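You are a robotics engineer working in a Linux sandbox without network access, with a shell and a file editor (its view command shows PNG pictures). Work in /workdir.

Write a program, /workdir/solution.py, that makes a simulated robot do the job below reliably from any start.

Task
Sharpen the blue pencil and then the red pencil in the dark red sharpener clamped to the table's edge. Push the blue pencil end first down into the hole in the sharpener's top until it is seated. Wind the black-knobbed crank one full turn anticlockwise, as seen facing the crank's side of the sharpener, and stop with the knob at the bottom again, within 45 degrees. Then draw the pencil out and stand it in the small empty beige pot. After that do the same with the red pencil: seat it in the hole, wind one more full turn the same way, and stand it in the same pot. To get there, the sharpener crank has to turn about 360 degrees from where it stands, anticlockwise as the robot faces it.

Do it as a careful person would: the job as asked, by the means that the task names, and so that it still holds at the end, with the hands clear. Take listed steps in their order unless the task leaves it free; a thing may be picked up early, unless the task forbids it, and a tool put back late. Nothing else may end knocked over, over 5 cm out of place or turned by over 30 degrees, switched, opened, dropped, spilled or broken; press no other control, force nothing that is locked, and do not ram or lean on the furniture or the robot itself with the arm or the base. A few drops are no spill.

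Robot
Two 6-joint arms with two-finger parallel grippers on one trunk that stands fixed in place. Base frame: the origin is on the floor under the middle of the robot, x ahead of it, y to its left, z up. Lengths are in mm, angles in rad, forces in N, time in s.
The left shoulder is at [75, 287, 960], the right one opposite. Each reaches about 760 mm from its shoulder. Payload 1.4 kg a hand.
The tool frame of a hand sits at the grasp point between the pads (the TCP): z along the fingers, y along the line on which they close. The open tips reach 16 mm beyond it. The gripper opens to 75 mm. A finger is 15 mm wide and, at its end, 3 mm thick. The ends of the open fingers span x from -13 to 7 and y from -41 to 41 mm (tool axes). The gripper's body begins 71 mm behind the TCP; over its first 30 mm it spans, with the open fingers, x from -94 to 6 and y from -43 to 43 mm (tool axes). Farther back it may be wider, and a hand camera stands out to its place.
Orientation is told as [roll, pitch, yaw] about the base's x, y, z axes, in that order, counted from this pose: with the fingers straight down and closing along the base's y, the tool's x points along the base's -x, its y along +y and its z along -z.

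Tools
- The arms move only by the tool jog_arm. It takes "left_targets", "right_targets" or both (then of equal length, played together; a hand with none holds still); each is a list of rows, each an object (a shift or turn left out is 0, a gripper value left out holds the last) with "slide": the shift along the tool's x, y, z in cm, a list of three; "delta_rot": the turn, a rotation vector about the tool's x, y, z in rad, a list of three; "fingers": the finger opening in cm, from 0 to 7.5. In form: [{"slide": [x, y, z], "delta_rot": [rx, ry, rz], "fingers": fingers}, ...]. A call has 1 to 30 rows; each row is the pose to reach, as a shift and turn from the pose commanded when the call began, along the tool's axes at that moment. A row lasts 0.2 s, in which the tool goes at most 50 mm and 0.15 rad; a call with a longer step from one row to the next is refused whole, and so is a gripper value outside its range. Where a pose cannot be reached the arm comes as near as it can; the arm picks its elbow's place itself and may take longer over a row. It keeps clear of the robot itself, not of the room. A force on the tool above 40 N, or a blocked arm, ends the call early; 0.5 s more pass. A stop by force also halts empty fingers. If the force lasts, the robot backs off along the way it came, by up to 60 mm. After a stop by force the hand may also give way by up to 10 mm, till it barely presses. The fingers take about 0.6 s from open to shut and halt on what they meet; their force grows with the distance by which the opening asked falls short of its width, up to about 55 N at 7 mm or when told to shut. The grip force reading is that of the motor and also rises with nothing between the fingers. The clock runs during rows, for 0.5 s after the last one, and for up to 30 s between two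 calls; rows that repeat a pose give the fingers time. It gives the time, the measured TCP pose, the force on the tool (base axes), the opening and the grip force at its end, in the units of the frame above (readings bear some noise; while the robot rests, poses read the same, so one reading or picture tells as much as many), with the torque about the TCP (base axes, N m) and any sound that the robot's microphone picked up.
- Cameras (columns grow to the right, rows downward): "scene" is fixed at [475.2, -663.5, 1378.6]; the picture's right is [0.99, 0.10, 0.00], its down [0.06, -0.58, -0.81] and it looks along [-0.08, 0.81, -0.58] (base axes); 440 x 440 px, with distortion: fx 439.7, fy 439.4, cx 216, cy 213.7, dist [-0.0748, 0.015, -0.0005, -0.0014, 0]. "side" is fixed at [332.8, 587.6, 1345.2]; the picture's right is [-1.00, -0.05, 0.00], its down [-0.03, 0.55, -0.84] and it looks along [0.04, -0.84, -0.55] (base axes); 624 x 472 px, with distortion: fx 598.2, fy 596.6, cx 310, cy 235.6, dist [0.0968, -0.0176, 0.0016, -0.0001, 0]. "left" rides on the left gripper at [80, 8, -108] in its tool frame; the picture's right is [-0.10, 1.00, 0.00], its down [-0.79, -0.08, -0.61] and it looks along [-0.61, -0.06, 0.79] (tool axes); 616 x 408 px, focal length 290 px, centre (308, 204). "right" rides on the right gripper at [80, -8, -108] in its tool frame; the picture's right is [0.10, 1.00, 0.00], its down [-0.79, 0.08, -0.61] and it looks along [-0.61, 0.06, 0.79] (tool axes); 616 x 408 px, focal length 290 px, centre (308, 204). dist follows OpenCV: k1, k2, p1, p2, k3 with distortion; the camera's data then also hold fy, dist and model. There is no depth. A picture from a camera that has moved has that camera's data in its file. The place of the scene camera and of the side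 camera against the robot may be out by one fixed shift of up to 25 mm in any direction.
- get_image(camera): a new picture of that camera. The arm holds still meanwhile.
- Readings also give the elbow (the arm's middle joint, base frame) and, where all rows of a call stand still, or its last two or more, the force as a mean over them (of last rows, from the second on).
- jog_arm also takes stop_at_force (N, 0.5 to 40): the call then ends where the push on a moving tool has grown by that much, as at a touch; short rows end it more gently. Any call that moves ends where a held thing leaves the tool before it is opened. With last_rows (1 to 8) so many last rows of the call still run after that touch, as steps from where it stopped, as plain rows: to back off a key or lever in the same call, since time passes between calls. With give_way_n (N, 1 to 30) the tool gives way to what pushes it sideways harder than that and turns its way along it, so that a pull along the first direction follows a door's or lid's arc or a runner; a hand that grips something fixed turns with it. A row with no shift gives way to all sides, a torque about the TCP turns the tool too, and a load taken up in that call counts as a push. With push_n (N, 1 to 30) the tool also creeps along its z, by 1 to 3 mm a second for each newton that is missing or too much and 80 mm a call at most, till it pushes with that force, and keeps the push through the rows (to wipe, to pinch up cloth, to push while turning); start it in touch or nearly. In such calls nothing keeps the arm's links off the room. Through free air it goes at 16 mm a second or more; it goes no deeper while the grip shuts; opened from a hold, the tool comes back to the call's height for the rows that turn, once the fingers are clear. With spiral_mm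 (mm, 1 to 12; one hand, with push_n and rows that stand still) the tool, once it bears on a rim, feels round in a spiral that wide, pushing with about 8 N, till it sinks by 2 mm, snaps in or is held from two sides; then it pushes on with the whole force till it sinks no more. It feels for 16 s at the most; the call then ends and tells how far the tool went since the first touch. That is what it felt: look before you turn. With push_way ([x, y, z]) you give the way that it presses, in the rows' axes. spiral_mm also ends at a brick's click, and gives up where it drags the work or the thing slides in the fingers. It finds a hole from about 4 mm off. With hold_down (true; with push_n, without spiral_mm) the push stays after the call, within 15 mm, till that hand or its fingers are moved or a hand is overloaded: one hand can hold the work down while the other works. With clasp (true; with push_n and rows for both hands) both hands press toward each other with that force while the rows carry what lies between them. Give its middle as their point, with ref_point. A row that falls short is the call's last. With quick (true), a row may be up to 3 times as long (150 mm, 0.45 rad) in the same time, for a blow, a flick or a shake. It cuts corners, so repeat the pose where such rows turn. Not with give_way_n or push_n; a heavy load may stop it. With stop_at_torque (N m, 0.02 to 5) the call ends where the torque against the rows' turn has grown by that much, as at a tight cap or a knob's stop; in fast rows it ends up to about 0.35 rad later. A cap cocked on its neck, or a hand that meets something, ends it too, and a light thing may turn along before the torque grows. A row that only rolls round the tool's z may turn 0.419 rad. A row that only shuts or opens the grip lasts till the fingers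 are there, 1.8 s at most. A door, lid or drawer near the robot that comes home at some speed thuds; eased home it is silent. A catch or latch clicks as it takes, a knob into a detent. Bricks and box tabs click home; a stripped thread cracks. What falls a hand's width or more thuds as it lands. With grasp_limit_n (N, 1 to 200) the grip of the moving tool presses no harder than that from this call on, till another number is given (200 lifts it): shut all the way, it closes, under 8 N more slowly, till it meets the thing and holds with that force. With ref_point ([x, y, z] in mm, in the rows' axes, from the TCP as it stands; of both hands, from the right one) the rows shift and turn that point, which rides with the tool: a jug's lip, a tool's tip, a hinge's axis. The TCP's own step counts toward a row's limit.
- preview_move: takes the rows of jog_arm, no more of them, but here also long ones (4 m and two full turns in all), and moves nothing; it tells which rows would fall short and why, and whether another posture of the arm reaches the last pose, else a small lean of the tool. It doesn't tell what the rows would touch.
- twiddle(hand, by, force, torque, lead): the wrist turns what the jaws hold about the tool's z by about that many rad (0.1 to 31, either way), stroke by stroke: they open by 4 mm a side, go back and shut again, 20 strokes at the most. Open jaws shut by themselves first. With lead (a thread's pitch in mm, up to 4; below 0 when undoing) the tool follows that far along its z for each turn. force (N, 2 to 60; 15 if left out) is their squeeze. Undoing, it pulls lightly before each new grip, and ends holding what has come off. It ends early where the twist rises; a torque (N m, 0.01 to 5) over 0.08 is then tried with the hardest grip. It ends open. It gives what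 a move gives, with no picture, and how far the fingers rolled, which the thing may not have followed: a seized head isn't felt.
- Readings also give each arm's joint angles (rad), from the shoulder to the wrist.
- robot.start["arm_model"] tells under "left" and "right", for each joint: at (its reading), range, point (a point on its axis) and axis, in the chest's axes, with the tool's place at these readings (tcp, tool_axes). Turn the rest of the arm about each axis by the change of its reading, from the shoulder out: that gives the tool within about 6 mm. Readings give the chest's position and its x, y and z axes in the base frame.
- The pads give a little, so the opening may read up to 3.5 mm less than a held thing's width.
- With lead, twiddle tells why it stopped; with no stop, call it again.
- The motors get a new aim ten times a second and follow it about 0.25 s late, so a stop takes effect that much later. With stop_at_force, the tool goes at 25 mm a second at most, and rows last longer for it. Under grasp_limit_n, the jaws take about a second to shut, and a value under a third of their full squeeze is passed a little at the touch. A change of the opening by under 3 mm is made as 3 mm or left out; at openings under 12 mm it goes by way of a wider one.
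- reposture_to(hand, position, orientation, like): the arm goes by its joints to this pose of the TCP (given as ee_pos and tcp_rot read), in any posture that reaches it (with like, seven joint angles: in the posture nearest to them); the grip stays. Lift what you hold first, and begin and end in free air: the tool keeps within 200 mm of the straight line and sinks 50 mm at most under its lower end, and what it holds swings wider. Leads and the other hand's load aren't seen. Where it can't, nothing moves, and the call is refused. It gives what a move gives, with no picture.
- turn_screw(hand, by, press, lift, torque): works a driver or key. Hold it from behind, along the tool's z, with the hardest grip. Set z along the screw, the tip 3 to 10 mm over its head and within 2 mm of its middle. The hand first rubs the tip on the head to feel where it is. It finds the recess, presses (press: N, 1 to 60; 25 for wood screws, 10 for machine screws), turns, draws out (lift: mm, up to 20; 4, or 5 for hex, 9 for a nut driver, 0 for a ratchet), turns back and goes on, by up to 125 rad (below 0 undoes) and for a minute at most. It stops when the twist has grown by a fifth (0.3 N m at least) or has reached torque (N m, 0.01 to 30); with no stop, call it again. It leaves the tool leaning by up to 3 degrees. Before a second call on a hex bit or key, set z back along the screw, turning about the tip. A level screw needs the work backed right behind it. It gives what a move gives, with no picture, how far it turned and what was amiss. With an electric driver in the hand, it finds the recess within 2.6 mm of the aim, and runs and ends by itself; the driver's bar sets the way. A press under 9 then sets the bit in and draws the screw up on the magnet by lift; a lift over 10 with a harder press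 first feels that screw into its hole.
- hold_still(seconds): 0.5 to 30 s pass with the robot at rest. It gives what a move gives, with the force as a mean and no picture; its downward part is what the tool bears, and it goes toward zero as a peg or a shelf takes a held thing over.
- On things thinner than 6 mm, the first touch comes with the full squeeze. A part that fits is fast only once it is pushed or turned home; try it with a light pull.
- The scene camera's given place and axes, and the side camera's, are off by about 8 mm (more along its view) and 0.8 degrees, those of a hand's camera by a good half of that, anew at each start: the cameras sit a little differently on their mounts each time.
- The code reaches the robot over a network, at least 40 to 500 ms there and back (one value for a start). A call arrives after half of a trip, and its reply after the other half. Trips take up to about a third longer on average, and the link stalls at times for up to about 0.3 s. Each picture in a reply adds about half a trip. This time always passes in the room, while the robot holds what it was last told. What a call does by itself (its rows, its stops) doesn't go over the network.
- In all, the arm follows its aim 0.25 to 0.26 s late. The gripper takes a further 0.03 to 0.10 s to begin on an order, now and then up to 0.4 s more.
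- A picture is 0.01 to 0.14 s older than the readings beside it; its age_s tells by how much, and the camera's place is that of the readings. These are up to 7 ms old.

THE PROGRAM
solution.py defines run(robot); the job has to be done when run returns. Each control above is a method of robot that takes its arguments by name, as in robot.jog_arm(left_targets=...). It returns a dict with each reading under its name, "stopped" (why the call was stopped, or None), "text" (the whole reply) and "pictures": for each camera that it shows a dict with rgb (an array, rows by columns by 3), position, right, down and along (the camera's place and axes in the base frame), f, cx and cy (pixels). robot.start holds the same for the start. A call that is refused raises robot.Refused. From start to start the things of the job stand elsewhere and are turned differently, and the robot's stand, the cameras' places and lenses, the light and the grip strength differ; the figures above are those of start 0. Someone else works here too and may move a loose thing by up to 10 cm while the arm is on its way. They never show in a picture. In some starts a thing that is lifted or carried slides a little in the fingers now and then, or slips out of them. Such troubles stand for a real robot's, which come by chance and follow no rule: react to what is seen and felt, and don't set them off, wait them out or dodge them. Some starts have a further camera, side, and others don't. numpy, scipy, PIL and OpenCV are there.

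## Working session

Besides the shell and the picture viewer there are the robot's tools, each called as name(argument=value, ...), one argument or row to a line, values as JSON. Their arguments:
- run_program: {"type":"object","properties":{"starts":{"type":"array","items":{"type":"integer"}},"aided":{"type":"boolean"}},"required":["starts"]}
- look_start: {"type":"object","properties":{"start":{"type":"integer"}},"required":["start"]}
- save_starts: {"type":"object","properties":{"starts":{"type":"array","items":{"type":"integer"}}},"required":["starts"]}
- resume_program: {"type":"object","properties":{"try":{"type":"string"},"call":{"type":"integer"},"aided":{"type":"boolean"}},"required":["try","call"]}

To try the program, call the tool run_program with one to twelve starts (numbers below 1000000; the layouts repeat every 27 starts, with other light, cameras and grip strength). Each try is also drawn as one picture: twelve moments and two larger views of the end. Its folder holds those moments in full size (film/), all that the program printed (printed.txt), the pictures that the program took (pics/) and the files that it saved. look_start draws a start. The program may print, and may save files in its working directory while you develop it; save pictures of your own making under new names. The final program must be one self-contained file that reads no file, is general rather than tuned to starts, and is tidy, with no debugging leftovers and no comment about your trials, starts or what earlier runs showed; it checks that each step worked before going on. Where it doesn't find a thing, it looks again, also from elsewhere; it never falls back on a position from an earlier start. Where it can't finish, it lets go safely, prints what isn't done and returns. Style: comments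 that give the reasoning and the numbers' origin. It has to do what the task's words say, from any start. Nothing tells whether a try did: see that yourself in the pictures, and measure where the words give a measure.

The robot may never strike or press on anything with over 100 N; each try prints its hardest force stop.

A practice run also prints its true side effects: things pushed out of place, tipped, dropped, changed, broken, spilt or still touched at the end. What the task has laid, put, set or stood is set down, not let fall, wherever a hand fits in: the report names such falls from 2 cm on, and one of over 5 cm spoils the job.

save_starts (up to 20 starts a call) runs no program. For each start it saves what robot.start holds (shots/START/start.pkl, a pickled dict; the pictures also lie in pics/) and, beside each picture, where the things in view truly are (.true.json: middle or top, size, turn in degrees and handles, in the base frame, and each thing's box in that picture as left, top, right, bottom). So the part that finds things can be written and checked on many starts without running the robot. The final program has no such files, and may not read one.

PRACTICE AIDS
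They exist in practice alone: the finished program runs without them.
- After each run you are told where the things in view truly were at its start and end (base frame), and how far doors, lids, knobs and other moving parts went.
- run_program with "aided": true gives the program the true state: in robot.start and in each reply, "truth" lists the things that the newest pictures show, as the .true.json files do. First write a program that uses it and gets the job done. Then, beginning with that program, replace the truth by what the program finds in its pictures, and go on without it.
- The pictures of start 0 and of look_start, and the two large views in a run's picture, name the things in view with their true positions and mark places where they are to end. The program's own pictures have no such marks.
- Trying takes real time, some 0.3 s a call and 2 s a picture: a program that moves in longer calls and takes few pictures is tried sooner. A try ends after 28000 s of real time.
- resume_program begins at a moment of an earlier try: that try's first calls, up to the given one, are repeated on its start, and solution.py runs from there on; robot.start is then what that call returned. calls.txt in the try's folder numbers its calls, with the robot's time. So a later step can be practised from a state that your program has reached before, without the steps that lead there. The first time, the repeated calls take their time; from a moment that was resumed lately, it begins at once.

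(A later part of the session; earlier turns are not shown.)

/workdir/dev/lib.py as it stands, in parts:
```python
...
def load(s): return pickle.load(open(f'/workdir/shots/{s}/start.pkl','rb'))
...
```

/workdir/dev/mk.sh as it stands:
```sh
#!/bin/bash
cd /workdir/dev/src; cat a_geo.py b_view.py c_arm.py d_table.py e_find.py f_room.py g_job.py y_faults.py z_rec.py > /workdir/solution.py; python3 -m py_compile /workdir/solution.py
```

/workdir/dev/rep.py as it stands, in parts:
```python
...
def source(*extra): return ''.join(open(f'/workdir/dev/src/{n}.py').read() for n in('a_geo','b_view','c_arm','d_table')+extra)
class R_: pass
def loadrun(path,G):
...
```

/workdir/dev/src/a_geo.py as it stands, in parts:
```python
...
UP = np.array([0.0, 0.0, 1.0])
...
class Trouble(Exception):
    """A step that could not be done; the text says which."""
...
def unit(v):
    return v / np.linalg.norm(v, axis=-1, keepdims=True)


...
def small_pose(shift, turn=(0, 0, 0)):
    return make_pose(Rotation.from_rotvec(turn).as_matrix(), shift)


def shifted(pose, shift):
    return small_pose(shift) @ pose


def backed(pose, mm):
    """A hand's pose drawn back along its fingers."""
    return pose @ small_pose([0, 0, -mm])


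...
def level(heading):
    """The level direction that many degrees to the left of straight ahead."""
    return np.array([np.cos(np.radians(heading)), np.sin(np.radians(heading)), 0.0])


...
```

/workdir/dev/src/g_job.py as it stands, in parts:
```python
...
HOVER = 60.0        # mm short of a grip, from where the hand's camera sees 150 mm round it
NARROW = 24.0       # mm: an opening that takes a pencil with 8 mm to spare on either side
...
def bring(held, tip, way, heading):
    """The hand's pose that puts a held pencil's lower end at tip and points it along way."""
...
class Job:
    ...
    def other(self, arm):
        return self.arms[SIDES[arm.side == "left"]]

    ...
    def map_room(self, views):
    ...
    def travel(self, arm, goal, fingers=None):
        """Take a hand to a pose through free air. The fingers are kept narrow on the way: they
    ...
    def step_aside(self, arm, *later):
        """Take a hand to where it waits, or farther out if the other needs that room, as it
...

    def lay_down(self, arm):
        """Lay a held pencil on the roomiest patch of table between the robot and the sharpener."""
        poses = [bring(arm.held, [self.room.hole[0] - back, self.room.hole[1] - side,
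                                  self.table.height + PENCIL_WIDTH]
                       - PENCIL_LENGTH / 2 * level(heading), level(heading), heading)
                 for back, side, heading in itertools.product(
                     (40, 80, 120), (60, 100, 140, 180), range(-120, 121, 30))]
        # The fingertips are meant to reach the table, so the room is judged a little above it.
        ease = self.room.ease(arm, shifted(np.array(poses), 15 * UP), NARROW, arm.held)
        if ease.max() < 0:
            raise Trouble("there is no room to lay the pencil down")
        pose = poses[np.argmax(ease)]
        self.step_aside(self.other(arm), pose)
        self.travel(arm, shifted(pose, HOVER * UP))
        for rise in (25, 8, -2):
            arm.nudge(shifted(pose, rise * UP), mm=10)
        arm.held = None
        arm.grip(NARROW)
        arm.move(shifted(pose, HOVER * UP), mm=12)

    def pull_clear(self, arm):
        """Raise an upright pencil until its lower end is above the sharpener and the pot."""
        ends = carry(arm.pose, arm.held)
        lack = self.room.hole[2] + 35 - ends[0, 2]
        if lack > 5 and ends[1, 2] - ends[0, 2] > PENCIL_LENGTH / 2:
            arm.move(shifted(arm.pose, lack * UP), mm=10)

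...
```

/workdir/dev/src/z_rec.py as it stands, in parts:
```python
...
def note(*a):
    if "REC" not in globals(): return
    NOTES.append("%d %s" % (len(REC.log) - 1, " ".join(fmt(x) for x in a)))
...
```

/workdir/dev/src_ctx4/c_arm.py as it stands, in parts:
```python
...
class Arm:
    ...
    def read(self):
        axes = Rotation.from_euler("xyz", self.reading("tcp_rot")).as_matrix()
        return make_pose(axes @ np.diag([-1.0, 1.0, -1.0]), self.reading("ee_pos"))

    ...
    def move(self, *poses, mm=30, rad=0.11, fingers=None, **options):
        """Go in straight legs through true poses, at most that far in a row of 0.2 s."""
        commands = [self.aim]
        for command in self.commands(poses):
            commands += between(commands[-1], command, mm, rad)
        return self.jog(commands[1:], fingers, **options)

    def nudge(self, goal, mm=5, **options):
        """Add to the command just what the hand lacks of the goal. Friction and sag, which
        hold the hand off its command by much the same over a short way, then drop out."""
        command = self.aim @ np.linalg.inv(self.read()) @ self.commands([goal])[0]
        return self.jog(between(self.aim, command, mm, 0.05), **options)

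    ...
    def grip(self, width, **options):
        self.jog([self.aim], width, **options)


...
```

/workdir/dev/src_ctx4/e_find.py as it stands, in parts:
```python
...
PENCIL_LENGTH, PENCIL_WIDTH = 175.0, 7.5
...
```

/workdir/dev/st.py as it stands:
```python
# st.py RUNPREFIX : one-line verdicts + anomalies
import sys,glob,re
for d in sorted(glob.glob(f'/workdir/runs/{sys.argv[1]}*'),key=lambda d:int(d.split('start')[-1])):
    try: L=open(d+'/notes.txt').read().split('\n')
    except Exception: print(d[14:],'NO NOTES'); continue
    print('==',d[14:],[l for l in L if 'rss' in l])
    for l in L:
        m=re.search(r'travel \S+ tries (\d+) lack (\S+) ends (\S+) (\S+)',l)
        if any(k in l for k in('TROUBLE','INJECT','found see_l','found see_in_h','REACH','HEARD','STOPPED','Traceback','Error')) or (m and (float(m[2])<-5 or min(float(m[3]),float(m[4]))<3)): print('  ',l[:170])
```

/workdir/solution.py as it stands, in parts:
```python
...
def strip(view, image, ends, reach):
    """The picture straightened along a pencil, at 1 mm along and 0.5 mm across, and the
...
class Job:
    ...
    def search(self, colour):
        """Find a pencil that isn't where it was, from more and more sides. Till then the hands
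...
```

```bash
cd /workdir/dev; python3 st.py 017; echo; grep -n "leave\|far aside" ../runs/017_start7[0-7]/notes.txt | cut -c1-150 | sed 's#../runs/017_##' | grep -v "leave 1.00" | head -30; echo; grep -n -B8 -A8 "TROUBLE" ../runs/017_start76/notes.txt | cut -c1-200; echo; grep -n -B8 -A4 "TROUBLE the blue" ../runs/017_start73/notes.txt | cut -c1-200
```

```text
== 017_start70 ['379 rss MB 395 cpu 122.2']
   8 INJECT survey
   12 INJECT survey
   32 INJECT lay
   45 found see_lying [378.9 94.7 754.3 467.3 -56.3 754.5]
== 017_start71 ['395 rss MB 387 cpu 136.5']
   137 INJECT lay
   151 found see_lying [409.0 10.5 751.7 495.2 -141.8 751.9]
   323 INJECT lay
   339 found see_lying [413.0 142.0 751.4 413.2 -33.0 751.7]
== 017_start72 ['29 rss MB 366 cpu 22.0']
   22 INJECT giveup
   22 TROUBLE injected 
   22 INJECT giveup
   22 TROUBLE injected 
   22 INJECT giveup
   22 TROUBLE injected 
   22 INJECT giveup
   22 TROUBLE injected 
   22 INJECT giveup
   22 TROUBLE injected 
   22 INJECT giveup
   22 TROUBLE injected 
== 017_start73 ['314 rss MB 378 cpu 98.3']
   9 travel left tries 1 lack 0.00 ends 66.7 1.78 length 338.5
   20 TROUBLE the blue pencil is not where it lay 
   27 found see_lying [360.7 70.6 751.8 387.2 -102.4 751.6]
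   314 INJECT giveup
   314 TROUBLE injected 
   314 INJECT giveup
   314 TROUBLE injected 
   314 INJECT giveup
   314 TROUBLE injected 
   314 INJECT giveup
   314 TROUBLE injected 
   314 INJECT giveup
   314 TROUBLE injected 
   314 INJECT giveup
   314 TROUBLE injected 
== 017_start74 ['381 rss MB 383 cpu 94.3']
   24 INJECT potfirst
   368 travel left tries 0 lack 0.00 ends 2.80 91.2 length 244.2
== 017_start75 ['354 rss MB 373 cpu 88.1']
   169 INJECT potfirst
   196 travel right tries 2 lack 0.00 ends -2.78 101.8 length 656.1
== 017_start76 ['363 rss MB 385 cpu 133.2']
   8 INJECT survey
   175 TROUBLE the fingers missed the red pencil 
   181 found see_lying [380.8 -32.6 752.5 488.3 -170.7 752.5]
   194 INJECT lay
   206 found see_lying [399.0 -34.6 752.5 486.4 -186.2 752.7]
== 017_start77 ['315 rss MB 374 cpu 84.4']
   277 INJECT lay
   277 TROUBLE there is no room to lay the pencil down 

start70/notes.txt:278:336 leave 0.73 [[625.1 -118.3 756.0] [-0.1 0.0 1.0] 30.0]
start71/notes.txt:26:24 leave 0.97 [[527.6 118.2 810.1] [0.0 0.0 1.0] -50.0]
start71/notes.txt:285:354 leave 0.95 [[563.3 -69.5 753.6] [-0.1 -0.1 1.0] -30.0]
start73/notes.txt:44:42 leave 0.77 [[481.5 31.7 810.2] [0.0 0.0 1.0] -80.0]
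start74/notes.txt:27:24 leave 0.86 [[635.3 -45.5 755.3] [0.1 -0.1 1.0] -70.0]
start75/notes.txt:155:169 leave 0.06 [[660.3 -112.7 753.4] [-0.1 0.0 1.0] -40.0]
start75/notes.txt:275:316 leave 0.69 [[660.3 -113.5 753.4] [-0.1 0.0 1.0] -50.0]
start76/notes.txt:292:325 leave 0.98 [[696.5 11.1 754.1] [0.0 0.1 1.0] -50.0]
start77/notes.txt:25:22 leave 0.95 [[475.8 71.6 809.6] [0.0 0.0 1.0] -50.0]

157-169    pot votes [0.0 0.5 0.6]
158-169 pot [0.0 0.0 0.0]
159-169       shown [16.0 175.0] 160.0
160-169    pencil red 0.50 {right0:[0.0 0.0]}
161-169 relook 8 [-0.3 0.4 0.0 -0.2 0.5 0.0] [4.8 -2.3 -27.3]
162-171 down [-0.3 0.0 1.2] [0.2 0.5 1.5]
163-172 down [-0.0 0.1 -0.2] [0.2 0.0 4.1]
164-173 grip 0.00 38.8 [95.5 0.9 32.2 -76.6 0.4 0.4]
165:175 TROUBLE the fingers missed the red pencil 
166-175 travel left tries 0 lack 0.00 ends 87.5 84.1 length 4.8
167-176 travel right tries 0 lack 0.00 ends 54.0 109.0 length 379.4
168-181    pot votes [0.5 0.5 0.6]
169-181 pot [0.0 0.0 0.0]
170-181       shown [2.0 179.0] 175.0
171-181    pencil red 1.50 {left0:[0.2 0.5] right1:[-0.2 -0.1] scene2:[-0.4 -0.2]}
172-181 found see_lying [380.8 -32.6 752.5 488.3 -170.7 752.5]
173-181 plan left False -2.93 -1.46 [[65.8 0.1 3.3] [-106.5 0.1 33.8]]

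12-9 travel left tries 1 lack 0.00 ends 66.7 1.78 length 338.5
13-14    pot votes [-0.0 0.7 0.7 0.5]
14-14 pot [0.8 0.0 0.0]
15-14       shown [21.0 176.0] 156.0
16-14    pencil blue 1.50 {left0:[0.0 0.0]}
17-14 relook 20 [0.1 -1.5 -0.0 -0.1 -1.5 -0.0] [2.8 16.2 -60.4]
18-19    pot votes [-0.1 0.7 0.7 0.7]
19-19 pot [0.0 0.0 0.0]
20:20 TROUBLE the blue pencil is not where it lay 
21-20 travel right tries 0 lack 0.00 ends 6.9 6.9 length 2.44
22-21 travel left tries 14 lack -0.04 ends 6.7 110.3 length 646.7
23-27    pot votes [0.0 0.7 0.7 0.0]
24-27 pot [-0.8 0.0 0.0]
```

```bash
cd /workdir/dev; ls -t *.py | head -20; grep -l "class Replay\|class Fake\|def replay" *.py; cat replay.py 2>/dev/null | head -60
```

```text
seatchk.py
trk.py
st.py
pot2.py
potfp.py
pot.py
seat_dbg.py
ba_dbg2.py
ba_dbg.py
scale.py
mem.py
rep.py
t7.py
g_job_old.py
m8.py
jl.py
cr.py
m7.py
m6.py
dv.py
```

```bash
cd /workdir/dev; cat rep.py; cat mem.py | head -30
```

```text
import time,pickle,glob,sys,os
import numpy as np
def source(*extra): return ''.join(open(f'/workdir/dev/src/{n}.py').read() for n in('a_geo','b_view','c_arm','d_table')+extra)
class R_: pass
def loadrun(path,G):
    "returns link, arms, list of (index, view, reply, aims)"
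    log=pickle.load(open(path+'/log.pkl','rb'));r=R_();r.start=log[0][2];link=G['Link'](r)
    arms={s:G['Arm'](link,s) for s in G['SIDES']};views=[]
    for i,(n,kw,res) in enumerate(log):
        if 'left_ee_pos' in res:
            link.reply=res
            for s,a in arms.items():
                rows=kw.get(s+'_targets')
                if rows:
                    a.aim=a.read() if res['stopped'] else a.aim@G['small_pose'](np.array(rows[-1].get('slide',[0,0,0]))*10,rows[-1].get('delta_rot',[0,0,0]))
        for k,c in res.get('pictures',{}).items():
            if c['rgb'] is None:
                import cv2; c=dict(c,rgb=cv2.imread(sorted(glob.glob(path+'/pics/*_%s.png'%k),key=lambda f:abs(int(f.split('/')[-1][:3])-i-0.6))[0])[...,::-1])
            v=G['View'](k,c);v.i=i;v.reply=link.reply;v.truth=res.get('truth')
            if k in arms: v.q=arms[k].q;v.lag=arms[k].chain.solve(arms[k].aim,v.q)[0]-v.q
            views.append(v)
    link.reply=r.start
    return log,link,arms,views
from rep import *
import resource,tracemalloc
G={'note':lambda*a:None,'note_view':lambda*a:None,'note_truth':lambda*a:None}
exec(source('e_find','f_room','g_job'),G)
def rss(t): 
    print(t,'cur',cur,'max',resource.getrusage(resource.RUSAGE_SELF).ru_maxrss//1024,'py peak',tracemalloc.get_traced_memory()[1]>>20,'cpu %.1f'%time.process_time());tracemalloc.reset_peak()
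p=glob.glob('/workdir/runs/'+sys.argv[1])[0]
log=pickle.load(open(p+'/log.pkl','rb'))[:10]
pickle.dump(log,open('/tmp/x/log.pkl','wb'))
log,link,arms,views=loadrun('/tmp/x',G)
views=views[:len(log[0][2]['pictures'])+4]
tracemalloc.start();rss('load')
for s in arms: arms[s].seat_camera([v for v in views if v.name==s])
g=G['Grain'](views[1],750);rss('grain %d'%len(g.flat))
T=G['Table'](views,arms);rss('table %s'%[len(m[0]) for m in T.marks])
h=T.height
hole=G['find_hole'](views,h);rss('hole')
pot=G['find_pot'](views,np.array([G['GRID_X'].mean(),G['GRID_Y'].mean(),h+80]),(330,430,4));rss('pot')
knob=G['find_knob'](views,hole+[-66,0,-78],(12,35,9));rss('knob')
pens={}
for c in('blue','red'):
    guess=G['find_lying'](views,c,h);pens[c]=G['find_pencil'](views,c,guess,lambda e:e[:,2]-guess[:,2],15,2,120);rss(c)
R=G['Room'](views,h,hole,knob,pot,pens);rss('room')
print(h,hole,pot,knob,pens)
```

```bash
cd /workdir/dev; python3 - <<'EOF'
p='src/g_job.py'; s=open(p).read()
a=s.index('    def lay_down(self, arm):'); b=s.index('    def pull_clear(self, arm):')
s=s[:a]+'''    def way_down(self, arm):
        """The hand's pose that lays a held pencil on a roomy patch of table between the robot and
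        the sharpener. Some grips would take the hand through the table with the pencil flat; then
        only its lower end touches, and a slope of 10 degrees leaves its middle 15 mm to sink."""
        middle = np.append(self.room.hole[:2], self.table.height + PENCIL_WIDTH / 2)
        for slope in (0, 10, 20):
            poses = []
            for back, side, heading, roll in itertools.product(
                    (40, 80, 120), (60, 100, 140, 180), range(-150, 181, 30), range(-60, 61, 30)):
                way = unit(level(heading) + np.tan(np.radians(slope)) * UP)
                tip = middle - [back, side, 0] - PENCIL_LENGTH / 2 * level(heading)
                poses.append(small_pose(tip, np.radians(roll) * way)
                             @ bring(arm.held, np.zeros(3), way, heading))
            # The fingertips may have to reach the table, so the room is judged a little above it.
            ease = np.min([self.room.ease(arm, shifted(np.array(poses), rise * UP), NARROW, arm.held)
                           for rise in (10, HOVER)], 0)
            note("way_down", slope, ease.max())
            if ease.max() > 0.3:
                return poses[np.argmax(ease)]
        raise Trouble("there is no room to lay the pencil down")

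    def lay_down(self, arm):
        pose = self.way_down(arm)
        self.step_aside(self.other(arm), pose)
        self.travel(arm, shifted(pose, HOVER * UP))
        for rise in (25, 8, 0):
            arm.nudge(shifted(pose, rise * UP), mm=10)
        arm.held = None
        arm.grip(NARROW)
        arm.move(backed(pose, HOVER / 2), shifted(backed(pose, HOVER / 2), HOVER * UP), mm=12)

'''+s[b:]
open(p,'w').write(s)
EOF
cat > job_off.py <<'EOF'
from rep import *
def mkjob(run, note=lambda*a:None):
    G={'note':note,'note_view':lambda*a:None,'note_truth':lambda*a:None,'truth_of':lambda*a:{}}
    exec(source('e_find','f_room','g_job'),G)
    p=glob.glob('/workdir/runs/'+run)[0]
    log=pickle.load(open(p+'/log.pkl','rb'))[:10]
    os.makedirs('/tmp/x%d'%os.getpid(),exist_ok=True); pickle.dump(log,open('/tmp/x%d/log.pkl'%os.getpid(),'wb'))
    log,link,arms,views=loadrun('/tmp/x%d'%os.getpid(),G)
    views=views[:len(log[0][2]['pictures'])+4]
    r=R_(); r.start=log[0][2]; job=G['Job'](r); job.arms=arms; job.link=link
    job.map_room(views)
    return G,job
EOF
cat > laytest.py <<'EOF'
from job_off import *
np.set_printoptions(precision=1,suppress=True)
out=[]
G,job=mkjob(sys.argv[1],lambda*a: out.append(a[1:]) if a[0]=='way_down' else None)
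job.room.pencils.pop('red')
for pitch,top in((15,35),(30,35),(45,35),(60,35),(75,35),(90,35),(100,70),(80,70),(110,100),(70,20)):
  for side in('left','right'):
    arm=job.arms[side]
    arm.held=G['PAD']+np.outer([top-175,top],G['hand_pose'](np.zeros(3),0,pitch)[2,:3])
    out.clear();t=time.time()
    try: p=job.way_down(arm); r='z %s y %s at %s'%(p[:3,2],p[:3,1],p[:3,3])
    except G['Trouble'] as e: r='NONE'
    print(pitch,top,side,[(a,round(float(b),2)) for a,b in out],r,'%.1fs'%(time.time()-t))
EOF
python3 laytest.py 017_start73
```

```text
15 35 left [(0, -1.82), (10, -0.47), (20, 0.86)] z [ 0.2 -0.9 -0.5] y [-0.5  0.3 -0.8] at [358.5  16.3 801.9] 1.5s
15 35 right [(0, -1.82), (10, -0.47), (20, 0.86)] z [ 0.9  0.2 -0.5] y [-0.3 -0.5 -0.8] at [396.9 -71.3 801.9] 1.5s
30 35 left [(0, -1.22), (10, 0.16), (20, 1.0)] z [ 0.7 -0.4 -0.5] y [ 0.3 -0.5  0.8] at [397.8 -65.2 801.6] 1.4s
30 35 right [(0, -1.22), (10, 0.16), (20, 1.0)] z [ 0.8  0.  -0.5] y [-0.5 -0.3 -0.8] at [402.1 -49.2 801.6] 1.1s
45 35 left [(0, -0.36), (10, 0.64)] z [ 0.7 -0.  -0.7] y [ 0.5 -0.7  0.5] at [ 358.1 -171.3  779.2] 0.9s
45 35 right [(0, -0.36), (10, 1.0)] z [ 0.3 -0.5 -0.8] y [-0.9 -0.5  0. ] at [337.  -65.8 779.7] 1.0s
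60 35 left [(0, 0.18), (10, 0.73)] z [ 0.8 -0.4 -0.5] y [-0.5  0.2 -0.9] at [358.7  20.2 777.6] 0.9s
60 35 right [(0, 0.52)] z [-0.   0.5 -0.9] y [1. 0. 0.] at [361.5 -79.2 755.2] 0.5s
75 35 left [(0, 0.49)] z [ 0.5 -0.3 -0.8] y [ 0.4 -0.8  0.5] at [ 357.4 -172.2  754.3] 0.5s
75 35 right [(0, 0.98)] z [ 0.1 -0.2 -1. ] y [-0.9 -0.5  0. ] at [336.4 -64.9 754.7] 0.4s
90 35 left [(0, 0.62)] z [ 0.5 -0.  -0.9] y [0.9 0.  0.5] at [360.5 -77.8 753.7] 0.5s
90 35 right [(0, 1.0)] z [-0.  0. -1.] y [-0.9 -0.5 -0. ] at [336.8 -65.4 754. ] 0.4s
100 70 left [(0, 0.7)] z [ 0.  -0.2 -1. ] y [1. 0. 0.] at [361.5 -82.5 753.4] 0.5s
100 70 right [(0, 0.96)] z [-0.1  0.2 -1. ] y [-0.9 -0.5 -0. ] at [354.4 -96.  753.4] 0.4s
80 70 left [(0, 0.54)] z [ 0.5  0.2 -0.9] y [0.9 0.  0.5] at [360.3 -83.2 754.1] 0.4s
80 70 right [(0, 1.0)] z [ 0.1 -0.2 -1. ] y [-0.9 -0.5 -0. ] at [354.1 -95.4 754.5] 0.4s
110 100 left [(0, 0.92)] z [ 0.2 -0.3 -0.9] y [ 0.9  0.5 -0. ] at [353.5 -94.4 752.8] 0.4s
110 100 right [(0, 0.92)] z [ 0.2 -0.3 -0.9] y [ 0.9  0.5 -0. ] at [353.5 -94.4 752.8] 0.4s
70 20 left [(0, 0.44)] z [ 0.5 -0.2 -0.8] y [ 0.4 -0.8  0.5] at [ 344.2 -179.7  754.5] 0.4s
70 20 right [(0, 0.92)] z [ 0.2 -0.3 -0.9] y [-0.9 -0.5  0. ] at [328.8 -51.7 754.9] 0.4s
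```

```bash
cd /workdir/dev; python3 - <<'EOF'
p='src/g_job.py'; s=open(p).read()
a=s.index('    def way_down(self, arm):'); b=s.index('    def lay_down(self, arm):')
s=s[:a]+'''    def way_down(self, arm):
        """The hand's pose that lays a held pencil on a roomy patch of table between the robot and
        the sharpener. Some grips would take the hand through the table with the pencil flat; then
        only its lower end touches, and each 10 degrees of slope leave its middle 15 mm to sink."""
        middle = np.append(self.room.hole[:2], self.table.height + PENCIL_WIDTH / 2)
        choices = np.array(list(itertools.product(
            (40, 80, 120), (60, 100, 140, 180), range(-150, 181, 30), range(-60, 61, 30))))
        for slope in (0, 10, 20):
            poses = []
            for back, side, heading, roll in choices:
                way = unit(level(heading) + np.tan(np.radians(slope)) * UP)
                tip = middle - [back, side, 0] - PENCIL_LENGTH / 2 * level(heading)
                poses.append(small_pose(tip, np.radians(roll) * way)
                             @ bring(arm.held, np.zeros(3), way, heading))
            # The fingertips may have to reach the table, so the room is judged a little above it.
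            ease = self.room.ease(arm, [shifted(poses, rise * UP) for rise in (10, HOVER)],
                                  NARROW, arm.held).min(0)
            note("way_down", slope, ease.max())
            if ease.max() > 0.3:    # the less the hand is rolled, the less a finger is in the way
                return poses[np.argmax(ease - abs(choices[:, 3]) / 200)]
        raise Trouble("there is no room to lay the pencil down")

'''+s[b:]
open(p,'w').write(s)
EOF
python3 laytest.py 017_start75 | cut -c1-120 | head -8
cat > src/y_faults.py <<'EOF'


FAULTS_HERE = {
    78: dict(lay=[2]),
    79: dict(lay=[4], noside=True),
    80: dict(giveup=2),
    81: dict(giveup=4),
}
EOF
./mk.sh
```

```text
15 35 left [(0, -1.82), (10, -0.47), (20, 0.86)] z [ 0.7  0.4 -0.6] y [ 0.5 -0.9  0. ] at [358.4 -35.  803.5] 1.2s
15 35 right [(0, -1.81), (10, -0.47), (20, 0.86)] z [ 0.7 -0.4 -0.6] y [-0.5 -0.9 -0. ] at [358.4  49.  803.5] 1.4s
30 35 left [(0, -1.22), (10, 0.16), (20, 1.0)] z [ 0.6  0.3 -0.8] y [ 0.5 -0.9  0. ] at [399.2 -34.5 803.3] 1.6s
30 35 right [(0, -1.22), (10, 0.16), (20, 1.0)] z [ 0.6 -0.3 -0.8] y [-0.5 -0.9 -0. ] at [399.2  48.5 803.3] 1.3s
45 35 left [(0, -0.36), (10, 0.79)] z [-0.  -0.6 -0.8] y [-1.  0.  0.] at [356.5 116.1 779.6] 0.8s
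45 35 right [(0, -0.36), (10, 1.0)] z [ 0.5 -0.3 -0.8] y [-0.5 -0.9  0. ] at [354.  -28.5 779.6] 0.8s
60 35 left [(0, 0.52)] z [ 0.5 -0.  -0.9] y [-0. -1.  0.] at [305.6 -53.  755.2] 0.4s
60 35 right [(0, 0.52)] z [ 0.4 -0.2 -0.9] y [-0.5 -0.9  0. ] at [312.4 -27.5 755.2] 0.4s
```

run_program(
  starts=[78,79,80,81],
  aided=true,
)

```text
start 78: the program ran to its end; ended at 533 s after 373 calls; force stops 0; side effects: none; picture: runs/018_start78/film.png
truly, at the start (base frame, mm): new colour pencil middle [399.0, -34.0, 753.0], turned -146.0 degrees; sharpener hole top [480.0, 25.0, 812.0], turned 180.0 degrees; sharpener crank middle [424.0, 25.0, 780.0], turned to 0.0 degrees (shut -7200.0, open 7200.0); brush pot middle [493.0, -151.0, 790.0], turned -146.0 degrees; new colour pencil middle [344.0, -133.0, 753.0], turned -59.0 degrees; ink pad lid middle [350.0, -300.0, 760.0], turned to 180.0 degrees (shut 0.0, open 180.0); glue pump middle [570.0, -294.0, 916.0], slid to -0.0 (shut 0.0, open 13.0); ink pad middle [425.0, -300.0, 756.0], turned 180.0 degrees; shavings drawer middle [480.0, 19.0, 763.0], slid to 0.0 (shut 0.0, open 50.0); glue pump bottle middle [570.0, -280.0, 817.0], turned 0.0 degrees; sponge middle [370.0, -500.0, 766.0]
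truly, at the end (base frame, mm): new colour pencil middle [511.0, -132.0, 843.0], turned -141.0 degrees; sharpener hole top [480.0, 25.0, 812.0], turned 180.0 degrees; sharpener crank middle [424.0, 24.0, 780.0], turned to 721.8 degrees (shut -7200.0, open 7200.0); brush pot middle [493.0, -151.0, 790.0], turned -146.0 degrees; new colour pencil middle [494.0, -178.0, 843.0], turned 30.0 degrees; glue pump middle [570.0, -294.0, 916.0], slid to -0.0 (shut 0.0, open 13.0); ink pad lid middle [350.0, -300.0, 760.0], turned to 180.0 degrees (shut 0.0, open 180.0); ink pad middle [425.0, -300.0, 756.0], turned 180.0 degrees; glue pump bottle middle [570.0, -280.0, 817.0], turned 0.0 degrees; sponge middle [370.0, -500.0, 766.0]; shavings drawer middle [480.0, 19.0, 763.0], slid to 0.0 (shut 0.0, open 50.0); rubber stamp middle [580.0, -520.0, 788.0], turned -170.0 degrees
truly, parts that move: sharpener crank turns from -7200 (shut) to 7200 (open) degrees: 0 at the start, -0.1 to 721.8 on the way, 721.8 at the end; ink pad lid turns from 0 (shut) to 180 (open) degrees: 180 at the start, 180 to 180 on the way, 180 at the end; glue pump slides from 0 (shut) to 13 (open) mm: -0 at the start, -0 to -0 on the way, -0 at the end; shavings drawer slides from 0 (shut) to 50 (open) mm: 0 at the start, 0 to 0 on the way, 0 at the end; dryer switch slides from 0 (shut) to 9 (open) mm: 0 at the start, 0 to 0 on the way, 0 at the end
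The blue pencil is sharpened and stands in the pot.
The red pencil is sharpened and stands in the pot.

start 79: the program ran to its end; ended at 523 s after 340 calls; force stops 0; side effects: none; picture: runs/018_start79/film.png
truly, at the start (base frame, mm): new colour pencil middle [399.0, -34.0, 753.0], turned -146.0 degrees; sharpener hole top [480.0, 25.0, 812.0], turned 180.0 degrees; sharpener crank middle [424.0, 25.0, 780.0], turned to 0.0 degrees (shut -7200.0, open 7200.0); brush pot middle [631.0, -54.0, 790.0], turned -109.0 degrees; new colour pencil middle [344.0, -133.0, 753.0], turned -59.0 degrees; ink pad lid middle [350.0, -300.0, 760.0], turned to 180.0 degrees (shut 0.0, open 180.0); ink pad middle [425.0, -300.0, 756.0], turned 180.0 degrees; glue pump middle [570.0, -294.0, 916.0], slid to -0.0 (shut 0.0, open 13.0); shavings drawer middle [480.0, 19.0, 763.0], slid to 0.0 (shut 0.0, open 50.0); glue pump bottle middle [570.0, -280.0, 817.0], turned 0.0 degrees; sponge middle [370.0, -500.0, 766.0]
truly, at the end (base frame, mm): new colour pencil middle [649.0, -73.0, 843.0], turned 30.0 degrees; sharpener hole top [480.0, 25.0, 812.0], turned 180.0 degrees; sharpener crank middle [424.0, 25.0, 780.0], turned to 720.5 degrees (shut -7200.0, open 7200.0); brush pot middle [631.0, -54.0, 790.0], turned -109.0 degrees; new colour pencil middle [631.0, -28.0, 843.0], turned -87.0 degrees; glue pump middle [570.0, -294.0, 916.0], slid to -0.0 (shut 0.0, open 13.0); ink pad lid middle [350.0, -300.0, 760.0], turned to 180.0 degrees (shut 0.0, open 180.0); ink pad middle [425.0, -300.0, 756.0], turned 180.0 degrees; glue pump bottle middle [570.0, -280.0, 817.0], turned 0.0 degrees; sponge middle [370.0, -500.0, 766.0]; shavings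 drawer middle [480.0, 19.0, 763.0], slid to 0.0 (shut 0.0, open 50.0); rubber stamp middle [580.0, -520.0, 788.0], turned -170.0 degrees
truly, parts that move: sharpener crank turns from -7200 (shut) to 7200 (open) degrees: 0 at the start, 0 to 720.5 on the way, 720.5 at the end; ink pad lid turns from 0 (shut) to 180 (open) degrees: 180 at the start, 180 to 180 on the way, 180 at the end; glue pump slides from 0 (shut) to 13 (open) mm: -0 at the start, -0 to -0 on the way, -0 at the end; shavings drawer slides from 0 (shut) to 50 (open) mm: 0 at the start, 0 to 0 on the way, 0 at the end; dryer switch slides from 0 (shut) to 9 (open) mm: 0 at the start, 0 to 0 on the way, 0 at the end; glue gun trigger slides from 0 (shut) to 13 (open) mm: -0 at the start, -0 to -0 on the way, -0 at the end
The blue pencil is sharpened and stands in the pot.
The red pencil is sharpened and stands in the pot.

start 80: the program ran to its end; ended at 213 s after 144 calls; force stops 0; side effects: none; picture: runs/018_start80/film.png
truly, at the start (base frame, mm): new colour pencil middle [449.0, 16.0, 753.0], turned -146.0 degrees; sharpener hole top [530.0, 75.0, 812.0], turned -180.0 degrees; sharpener crank middle [474.0, 75.0, 780.0], turned to 0.0 degrees (shut -7200.0, open 7200.0); brush pot middle [646.0, -44.0, 790.0], turned 168.0 degrees; new colour pencil middle [394.0, -83.0, 753.0], turned -59.0 degrees; ink pad lid middle [400.0, -250.0, 760.0], turned to 180.0 degrees (shut 0.0, open 180.0); ink pad middle [475.0, -250.0, 756.0], turned -180.0 degrees; shavings drawer middle [530.0, 70.0, 763.0], slid to 0.0 (shut 0.0, open 50.0); glue pump middle [620.0, -244.0, 916.0], slid to -0.0 (shut 0.0, open 13.0); glue pump bottle middle [620.0, -230.0, 817.0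], turned 0.0 degrees
truly, at the end (base frame, mm): new colour pencil middle [457.0, 11.0, 753.0], turned 60.0 degrees; sharpener hole top [530.0, 75.0, 812.0], turned -180.0 degrees; sharpener crank middle [474.0, 75.0, 780.0], turned to 359.3 degrees (shut -7200.0, open 7200.0); brush pot middle [646.0, -44.0, 790.0], turned 168.0 degrees; new colour pencil middle [394.0, -83.0, 753.0], turned -59.0 degrees; ink pad lid middle [400.0, -250.0, 760.0], turned to 180.0 degrees (shut 0.0, open 180.0); glue pump middle [620.0, -244.0, 916.0], slid to -0.0 (shut 0.0, open 13.0); ink pad middle [475.0, -250.0, 756.0], turned -180.0 degrees; sponge middle [420.0, -450.0, 766.0]; glue pump bottle middle [620.0, -230.0, 817.0], turned 0.0 degrees; rubber stamp middle [630.0, -470.0, 788.0], turned -170.0 degrees
truly, parts that move: sharpener crank turns from -7200 (shut) to 7200 (open) degrees: 0 at the start, 0 to 359.3 on the way, 359.3 at the end; ink pad lid turns from 0 (shut) to 180 (open) degrees: 180 at the start, 180 to 180 on the way, 180 at the end; shavings drawer slides from 0 (shut) to 50 (open) mm: 0 at the start, 0 to 0 on the way, 0 at the end; glue pump slides from 0 (shut) to 13 (open) mm: -0 at the start, -0 to -0 on the way, -0 at the end; dryer switch slides from 0 (shut) to 9 (open) mm: 0 at the start, 0 to 0 on the way, 0 at the end
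Trying again: injected.
Trying again: injected.
Trying again: injected.
Trying again: injected.
Trying again: injected.
Stopped: injected.
The blue pencil is sharpened and does NOT stand in the pot.
The red pencil is NOT sharpened and does NOT stand in the pot.

start 81: the program ran to its end; ended at 449 s after 304 calls; force stops 0; side effects: none; picture: runs/018_start81/film.png
truly, at the start (base frame, mm): new colour pencil middle [449.0, -34.0, 753.0], turned -146.0 degrees; sharpener hole top [530.0, 25.0, 812.0], turned 180.0 degrees; sharpener crank middle [474.0, 25.0, 780.0], turned to 0.0 degrees (shut -7200.0, open 7200.0); brush pot middle [675.0, -122.0, 790.0], turned -64.0 degrees; new colour pencil middle [394.0, -133.0, 753.0], turned -59.0 degrees; ink pad lid middle [400.0, -300.0, 760.0], turned to 180.0 degrees (shut 0.0, open 180.0); ink pad middle [475.0, -300.0, 756.0], turned 180.0 degrees; glue pump middle [620.0, -294.0, 916.0], slid to -0.0 (shut 0.0, open 13.0); shavings drawer middle [530.0, 19.0, 763.0], slid to 0.0 (shut 0.0, open 50.0); glue pump bottle middle [620.0, -280.0, 817.0], turned 0.0 degrees
truly, at the end (base frame, mm): new colour pencil middle [695.0, -105.0, 843.0], turned 0.0 degrees; sharpener hole top [530.0, 25.0, 812.0], turned 180.0 degrees; sharpener crank middle [474.0, 24.0, 780.0], turned to 721.2 degrees (shut -7200.0, open 7200.0); brush pot middle [675.0, -122.0, 790.0], turned -64.0 degrees; new colour pencil middle [458.0, -113.0, 753.0], turned -149.0 degrees; ink pad lid middle [400.0, -300.0, 760.0], turned to 180.0 degrees (shut 0.0, open 180.0); glue pump middle [620.0, -294.0, 916.0], slid to -0.0 (shut 0.0, open 13.0); ink pad middle [475.0, -300.0, 756.0], turned 180.0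 degrees; glue pump bottle middle [620.0, -280.0, 817.0], turned 0.0 degrees; sponge middle [420.0, -500.0, 766.0]; shavings drawer middle [530.0, 19.0, 763.0], slid to 0.0 (shut 0.0, open 50.0); rubber stamp middle [630.0, -520.0, 788.0], turned -170.0 degrees
truly, parts that move: sharpener crank turns from -7200 (shut) to 7200 (open) degrees: 0 at the start, 0 to 721.2 on the way, 721.2 at the end; ink pad lid turns from 0 (shut) to 180 (open) degrees: 180 at the start, 180 to 180 on the way, 180 at the end; glue pump slides from 0 (shut) to 13 (open) mm: -0 at the start, -0 to -0 on the way, -0 at the end; shavings drawer slides from 0 (shut) to 50 (open) mm: 0 at the start, 0 to 0 on the way, 0 at the end; dryer switch slides from 0 (shut) to 9 (open) mm: 0 at the start, 0 to 0 on the way, 0 at the end; glue gun trigger slides from 0 (shut) to 13 (open) mm: -0 at the start, -0 to -0 on the way, -0 at the end
Trying again: injected.
Trying again: injected.
Trying again: injected.
Trying again: injected.
Trying again: injected.
Stopped: injected.
The blue pencil is sharpened and stands in the pot.
The red pencil is sharpened and does NOT stand in the pot.
```

```bash
cd /workdir/dev; grep -n "options" src/[a-g]_*.py | cut -c1-140; cat > fin.py <<'EOF'
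# builds the final program: the sources less their logging lines
import re,py_compile,sys
out=[]
for n in ('a_geo','b_view','c_arm','d_table','e_find','f_room','g_job'):
    for l in open(f'/workdir/dev/src/{n}.py').read().split('\n')[:-1]:
        if re.match(r'\s*note(_view|_truth)?\(',l) or l.rstrip().endswith('# dev'): continue
        out.append(l.rstrip())
s='\n'.join(out).rstrip('\n')+'\n'
dst=sys.argv[1] if len(sys.argv)>1 else '/workdir/solution.py'
open(dst,'w').write(s); compile(s,dst,'exec')
for i,l in enumerate(s.split('\n'),1):
    if len(l)>100: print('long',i,len(l),l.strip()[:70])
    if re.search(r'\bnote\b|note_|truth|dbg|traceback|open\(',l): print('left',i,l)
print(len(out),'lines')
EOF
python3 fin.py /tmp/final.py; python3 -m pyflakes /tmp/final.py; python3 -m pycodestyle --max-line-length=100 /tmp/final.py | head
```

```text
src/c_arm.py:121:    def jog(self, commands, fingers=None, **options):
src/c_arm.py:126:                                   **options)
src/c_arm.py:136:    def move(self, *poses, mm=30, rad=0.11, fingers=None, **options):
src/c_arm.py:141:        return self.jog(commands[1:], fingers, **options)
src/c_arm.py:143:    def nudge(self, goal, mm=5, **options):
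src/c_arm.py:147:        return self.jog(between(self.aim, command, mm, 0.05), **options)
src/c_arm.py:149:    def shift(self, by, **options):
src/c_arm.py:151:        return self.jog(between(self.aim, shifted(self.aim, by), 5, 1), **options)
src/c_arm.py:159:    def grip(self, width, **options):
src/c_arm.py:160:        self.jog([self.aim], width, **options)
long 402 103 stopped = reply["stopped"] or ("out of reach" if "out of reach" in rep
long 794 103 SHARPENER = [((0, 0), (29, 34), 4, 64), ((0, 0), (0, 0), 28, FUNNEL_HE
long 892 103 room = np.minimum(room, np.linalg.norm(middles - middle, axis=-1) - ra
long 1185 101 ease = room.ease(arm, [poses, shifted(poses, rise * UP), backed(poses,
long 1225 101 (-20, -10, 0, 10, 20), (-8, 0, 8), (70, 85, 100, 115, 135, 155), (ends
1580 lines
python3.13: No module named pyflakes
python3.13: No module named pycodestyle
```

```bash
cd /workdir/dev; cat > mover.py <<'EOF'
import glob,pickle,numpy as np,sys
np.set_printoptions(precision=0,suppress=True)
n=0
for d in sorted(glob.glob('/workdir/runs/01[1-9]_start*')):
    try: log=pickle.load(open(d+'/log.pkl','rb'))
    except Exception: continue
    n+=1; last={}
    for i,(name,kw,res) in enumerate(log):
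        if not res.get('pictures'): continue
        for x in res.get('truth') or []:
            if 'centre' not in x or 'crank' in x['name']: continue
            c=np.array(x['centre'])
            if 'pencil' in x['name']: continue
            k=x['name']
            if k in last and np.linalg.norm(c-last[k][0])>8:
                j=last[k][1]
                print(d[14:],k,last[k][0],'->',c,'calls',j,i)
                for m in range(j,i+1):
                    r=log[m][2]
                    if 'left_ee_pos' in r: print('    ',m,r['clock'],np.array(r['left_ee_pos']),np.array(r['right_ee_pos']))
            last[k]=(c,i)
print(n)
EOF
python3 mover.py | head -40; grep -l "not where it lay\|fingers missed\|slipped\|pot has been" ../runs/01[1-9]*/notes.txt
```

```text
015_start59 brush pot [ 513. -116.  790.] -> [ 482. -193.  790.] calls 8 11
     9 27.7 [ 362.  252. 1021.] [ 488. -149. 1022.]
     10 32.0 [ 362.  252. 1021.] [408. -86. 831.]
015_start59 brush pot [ 482. -193.  790.] -> [ 502. -189.  790.] calls 13 23
     14 37.0 [ 361.  251. 1021.] [406. -85. 792.]
     15 38.6 [ 361.  251. 1021.] [427. -81. 788.]
     16 40.7 [ 361.  251. 1021.] [429. -80. 781.]
     17 41.8 [ 361.  251. 1021.] [430. -80. 780.]
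     18 43.0 [ 361.  251. 1021.] [430. -80. 780.]
     19 45.9 [ 361.  251. 1021.] [ 416. -101.  830.]
     20 46.8 [ 361.  251. 1021.] [ 416. -101.  831.]
     21 53.3 [ 361.  252. 1021.] [ 360. -268. 1017.]
     22 54.6 [ 361.  252. 1021.] [ 360. -268. 1018.]
47
../runs/012_start43/notes.txt
../runs/015_start55/notes.txt
../runs/015_start56/notes.txt
../runs/015_start58/notes.txt
../runs/015_start59/notes.txt
../runs/016_start63/notes.txt
../runs/016_start64/notes.txt
../runs/016_start65/notes.txt
../runs/016_start66/notes.txt
../runs/016_start67/notes.txt
../runs/016_start68/notes.txt
../runs/016_start69/notes.txt
../runs/017_start73/notes.txt
../runs/017_start76/notes.txt
```

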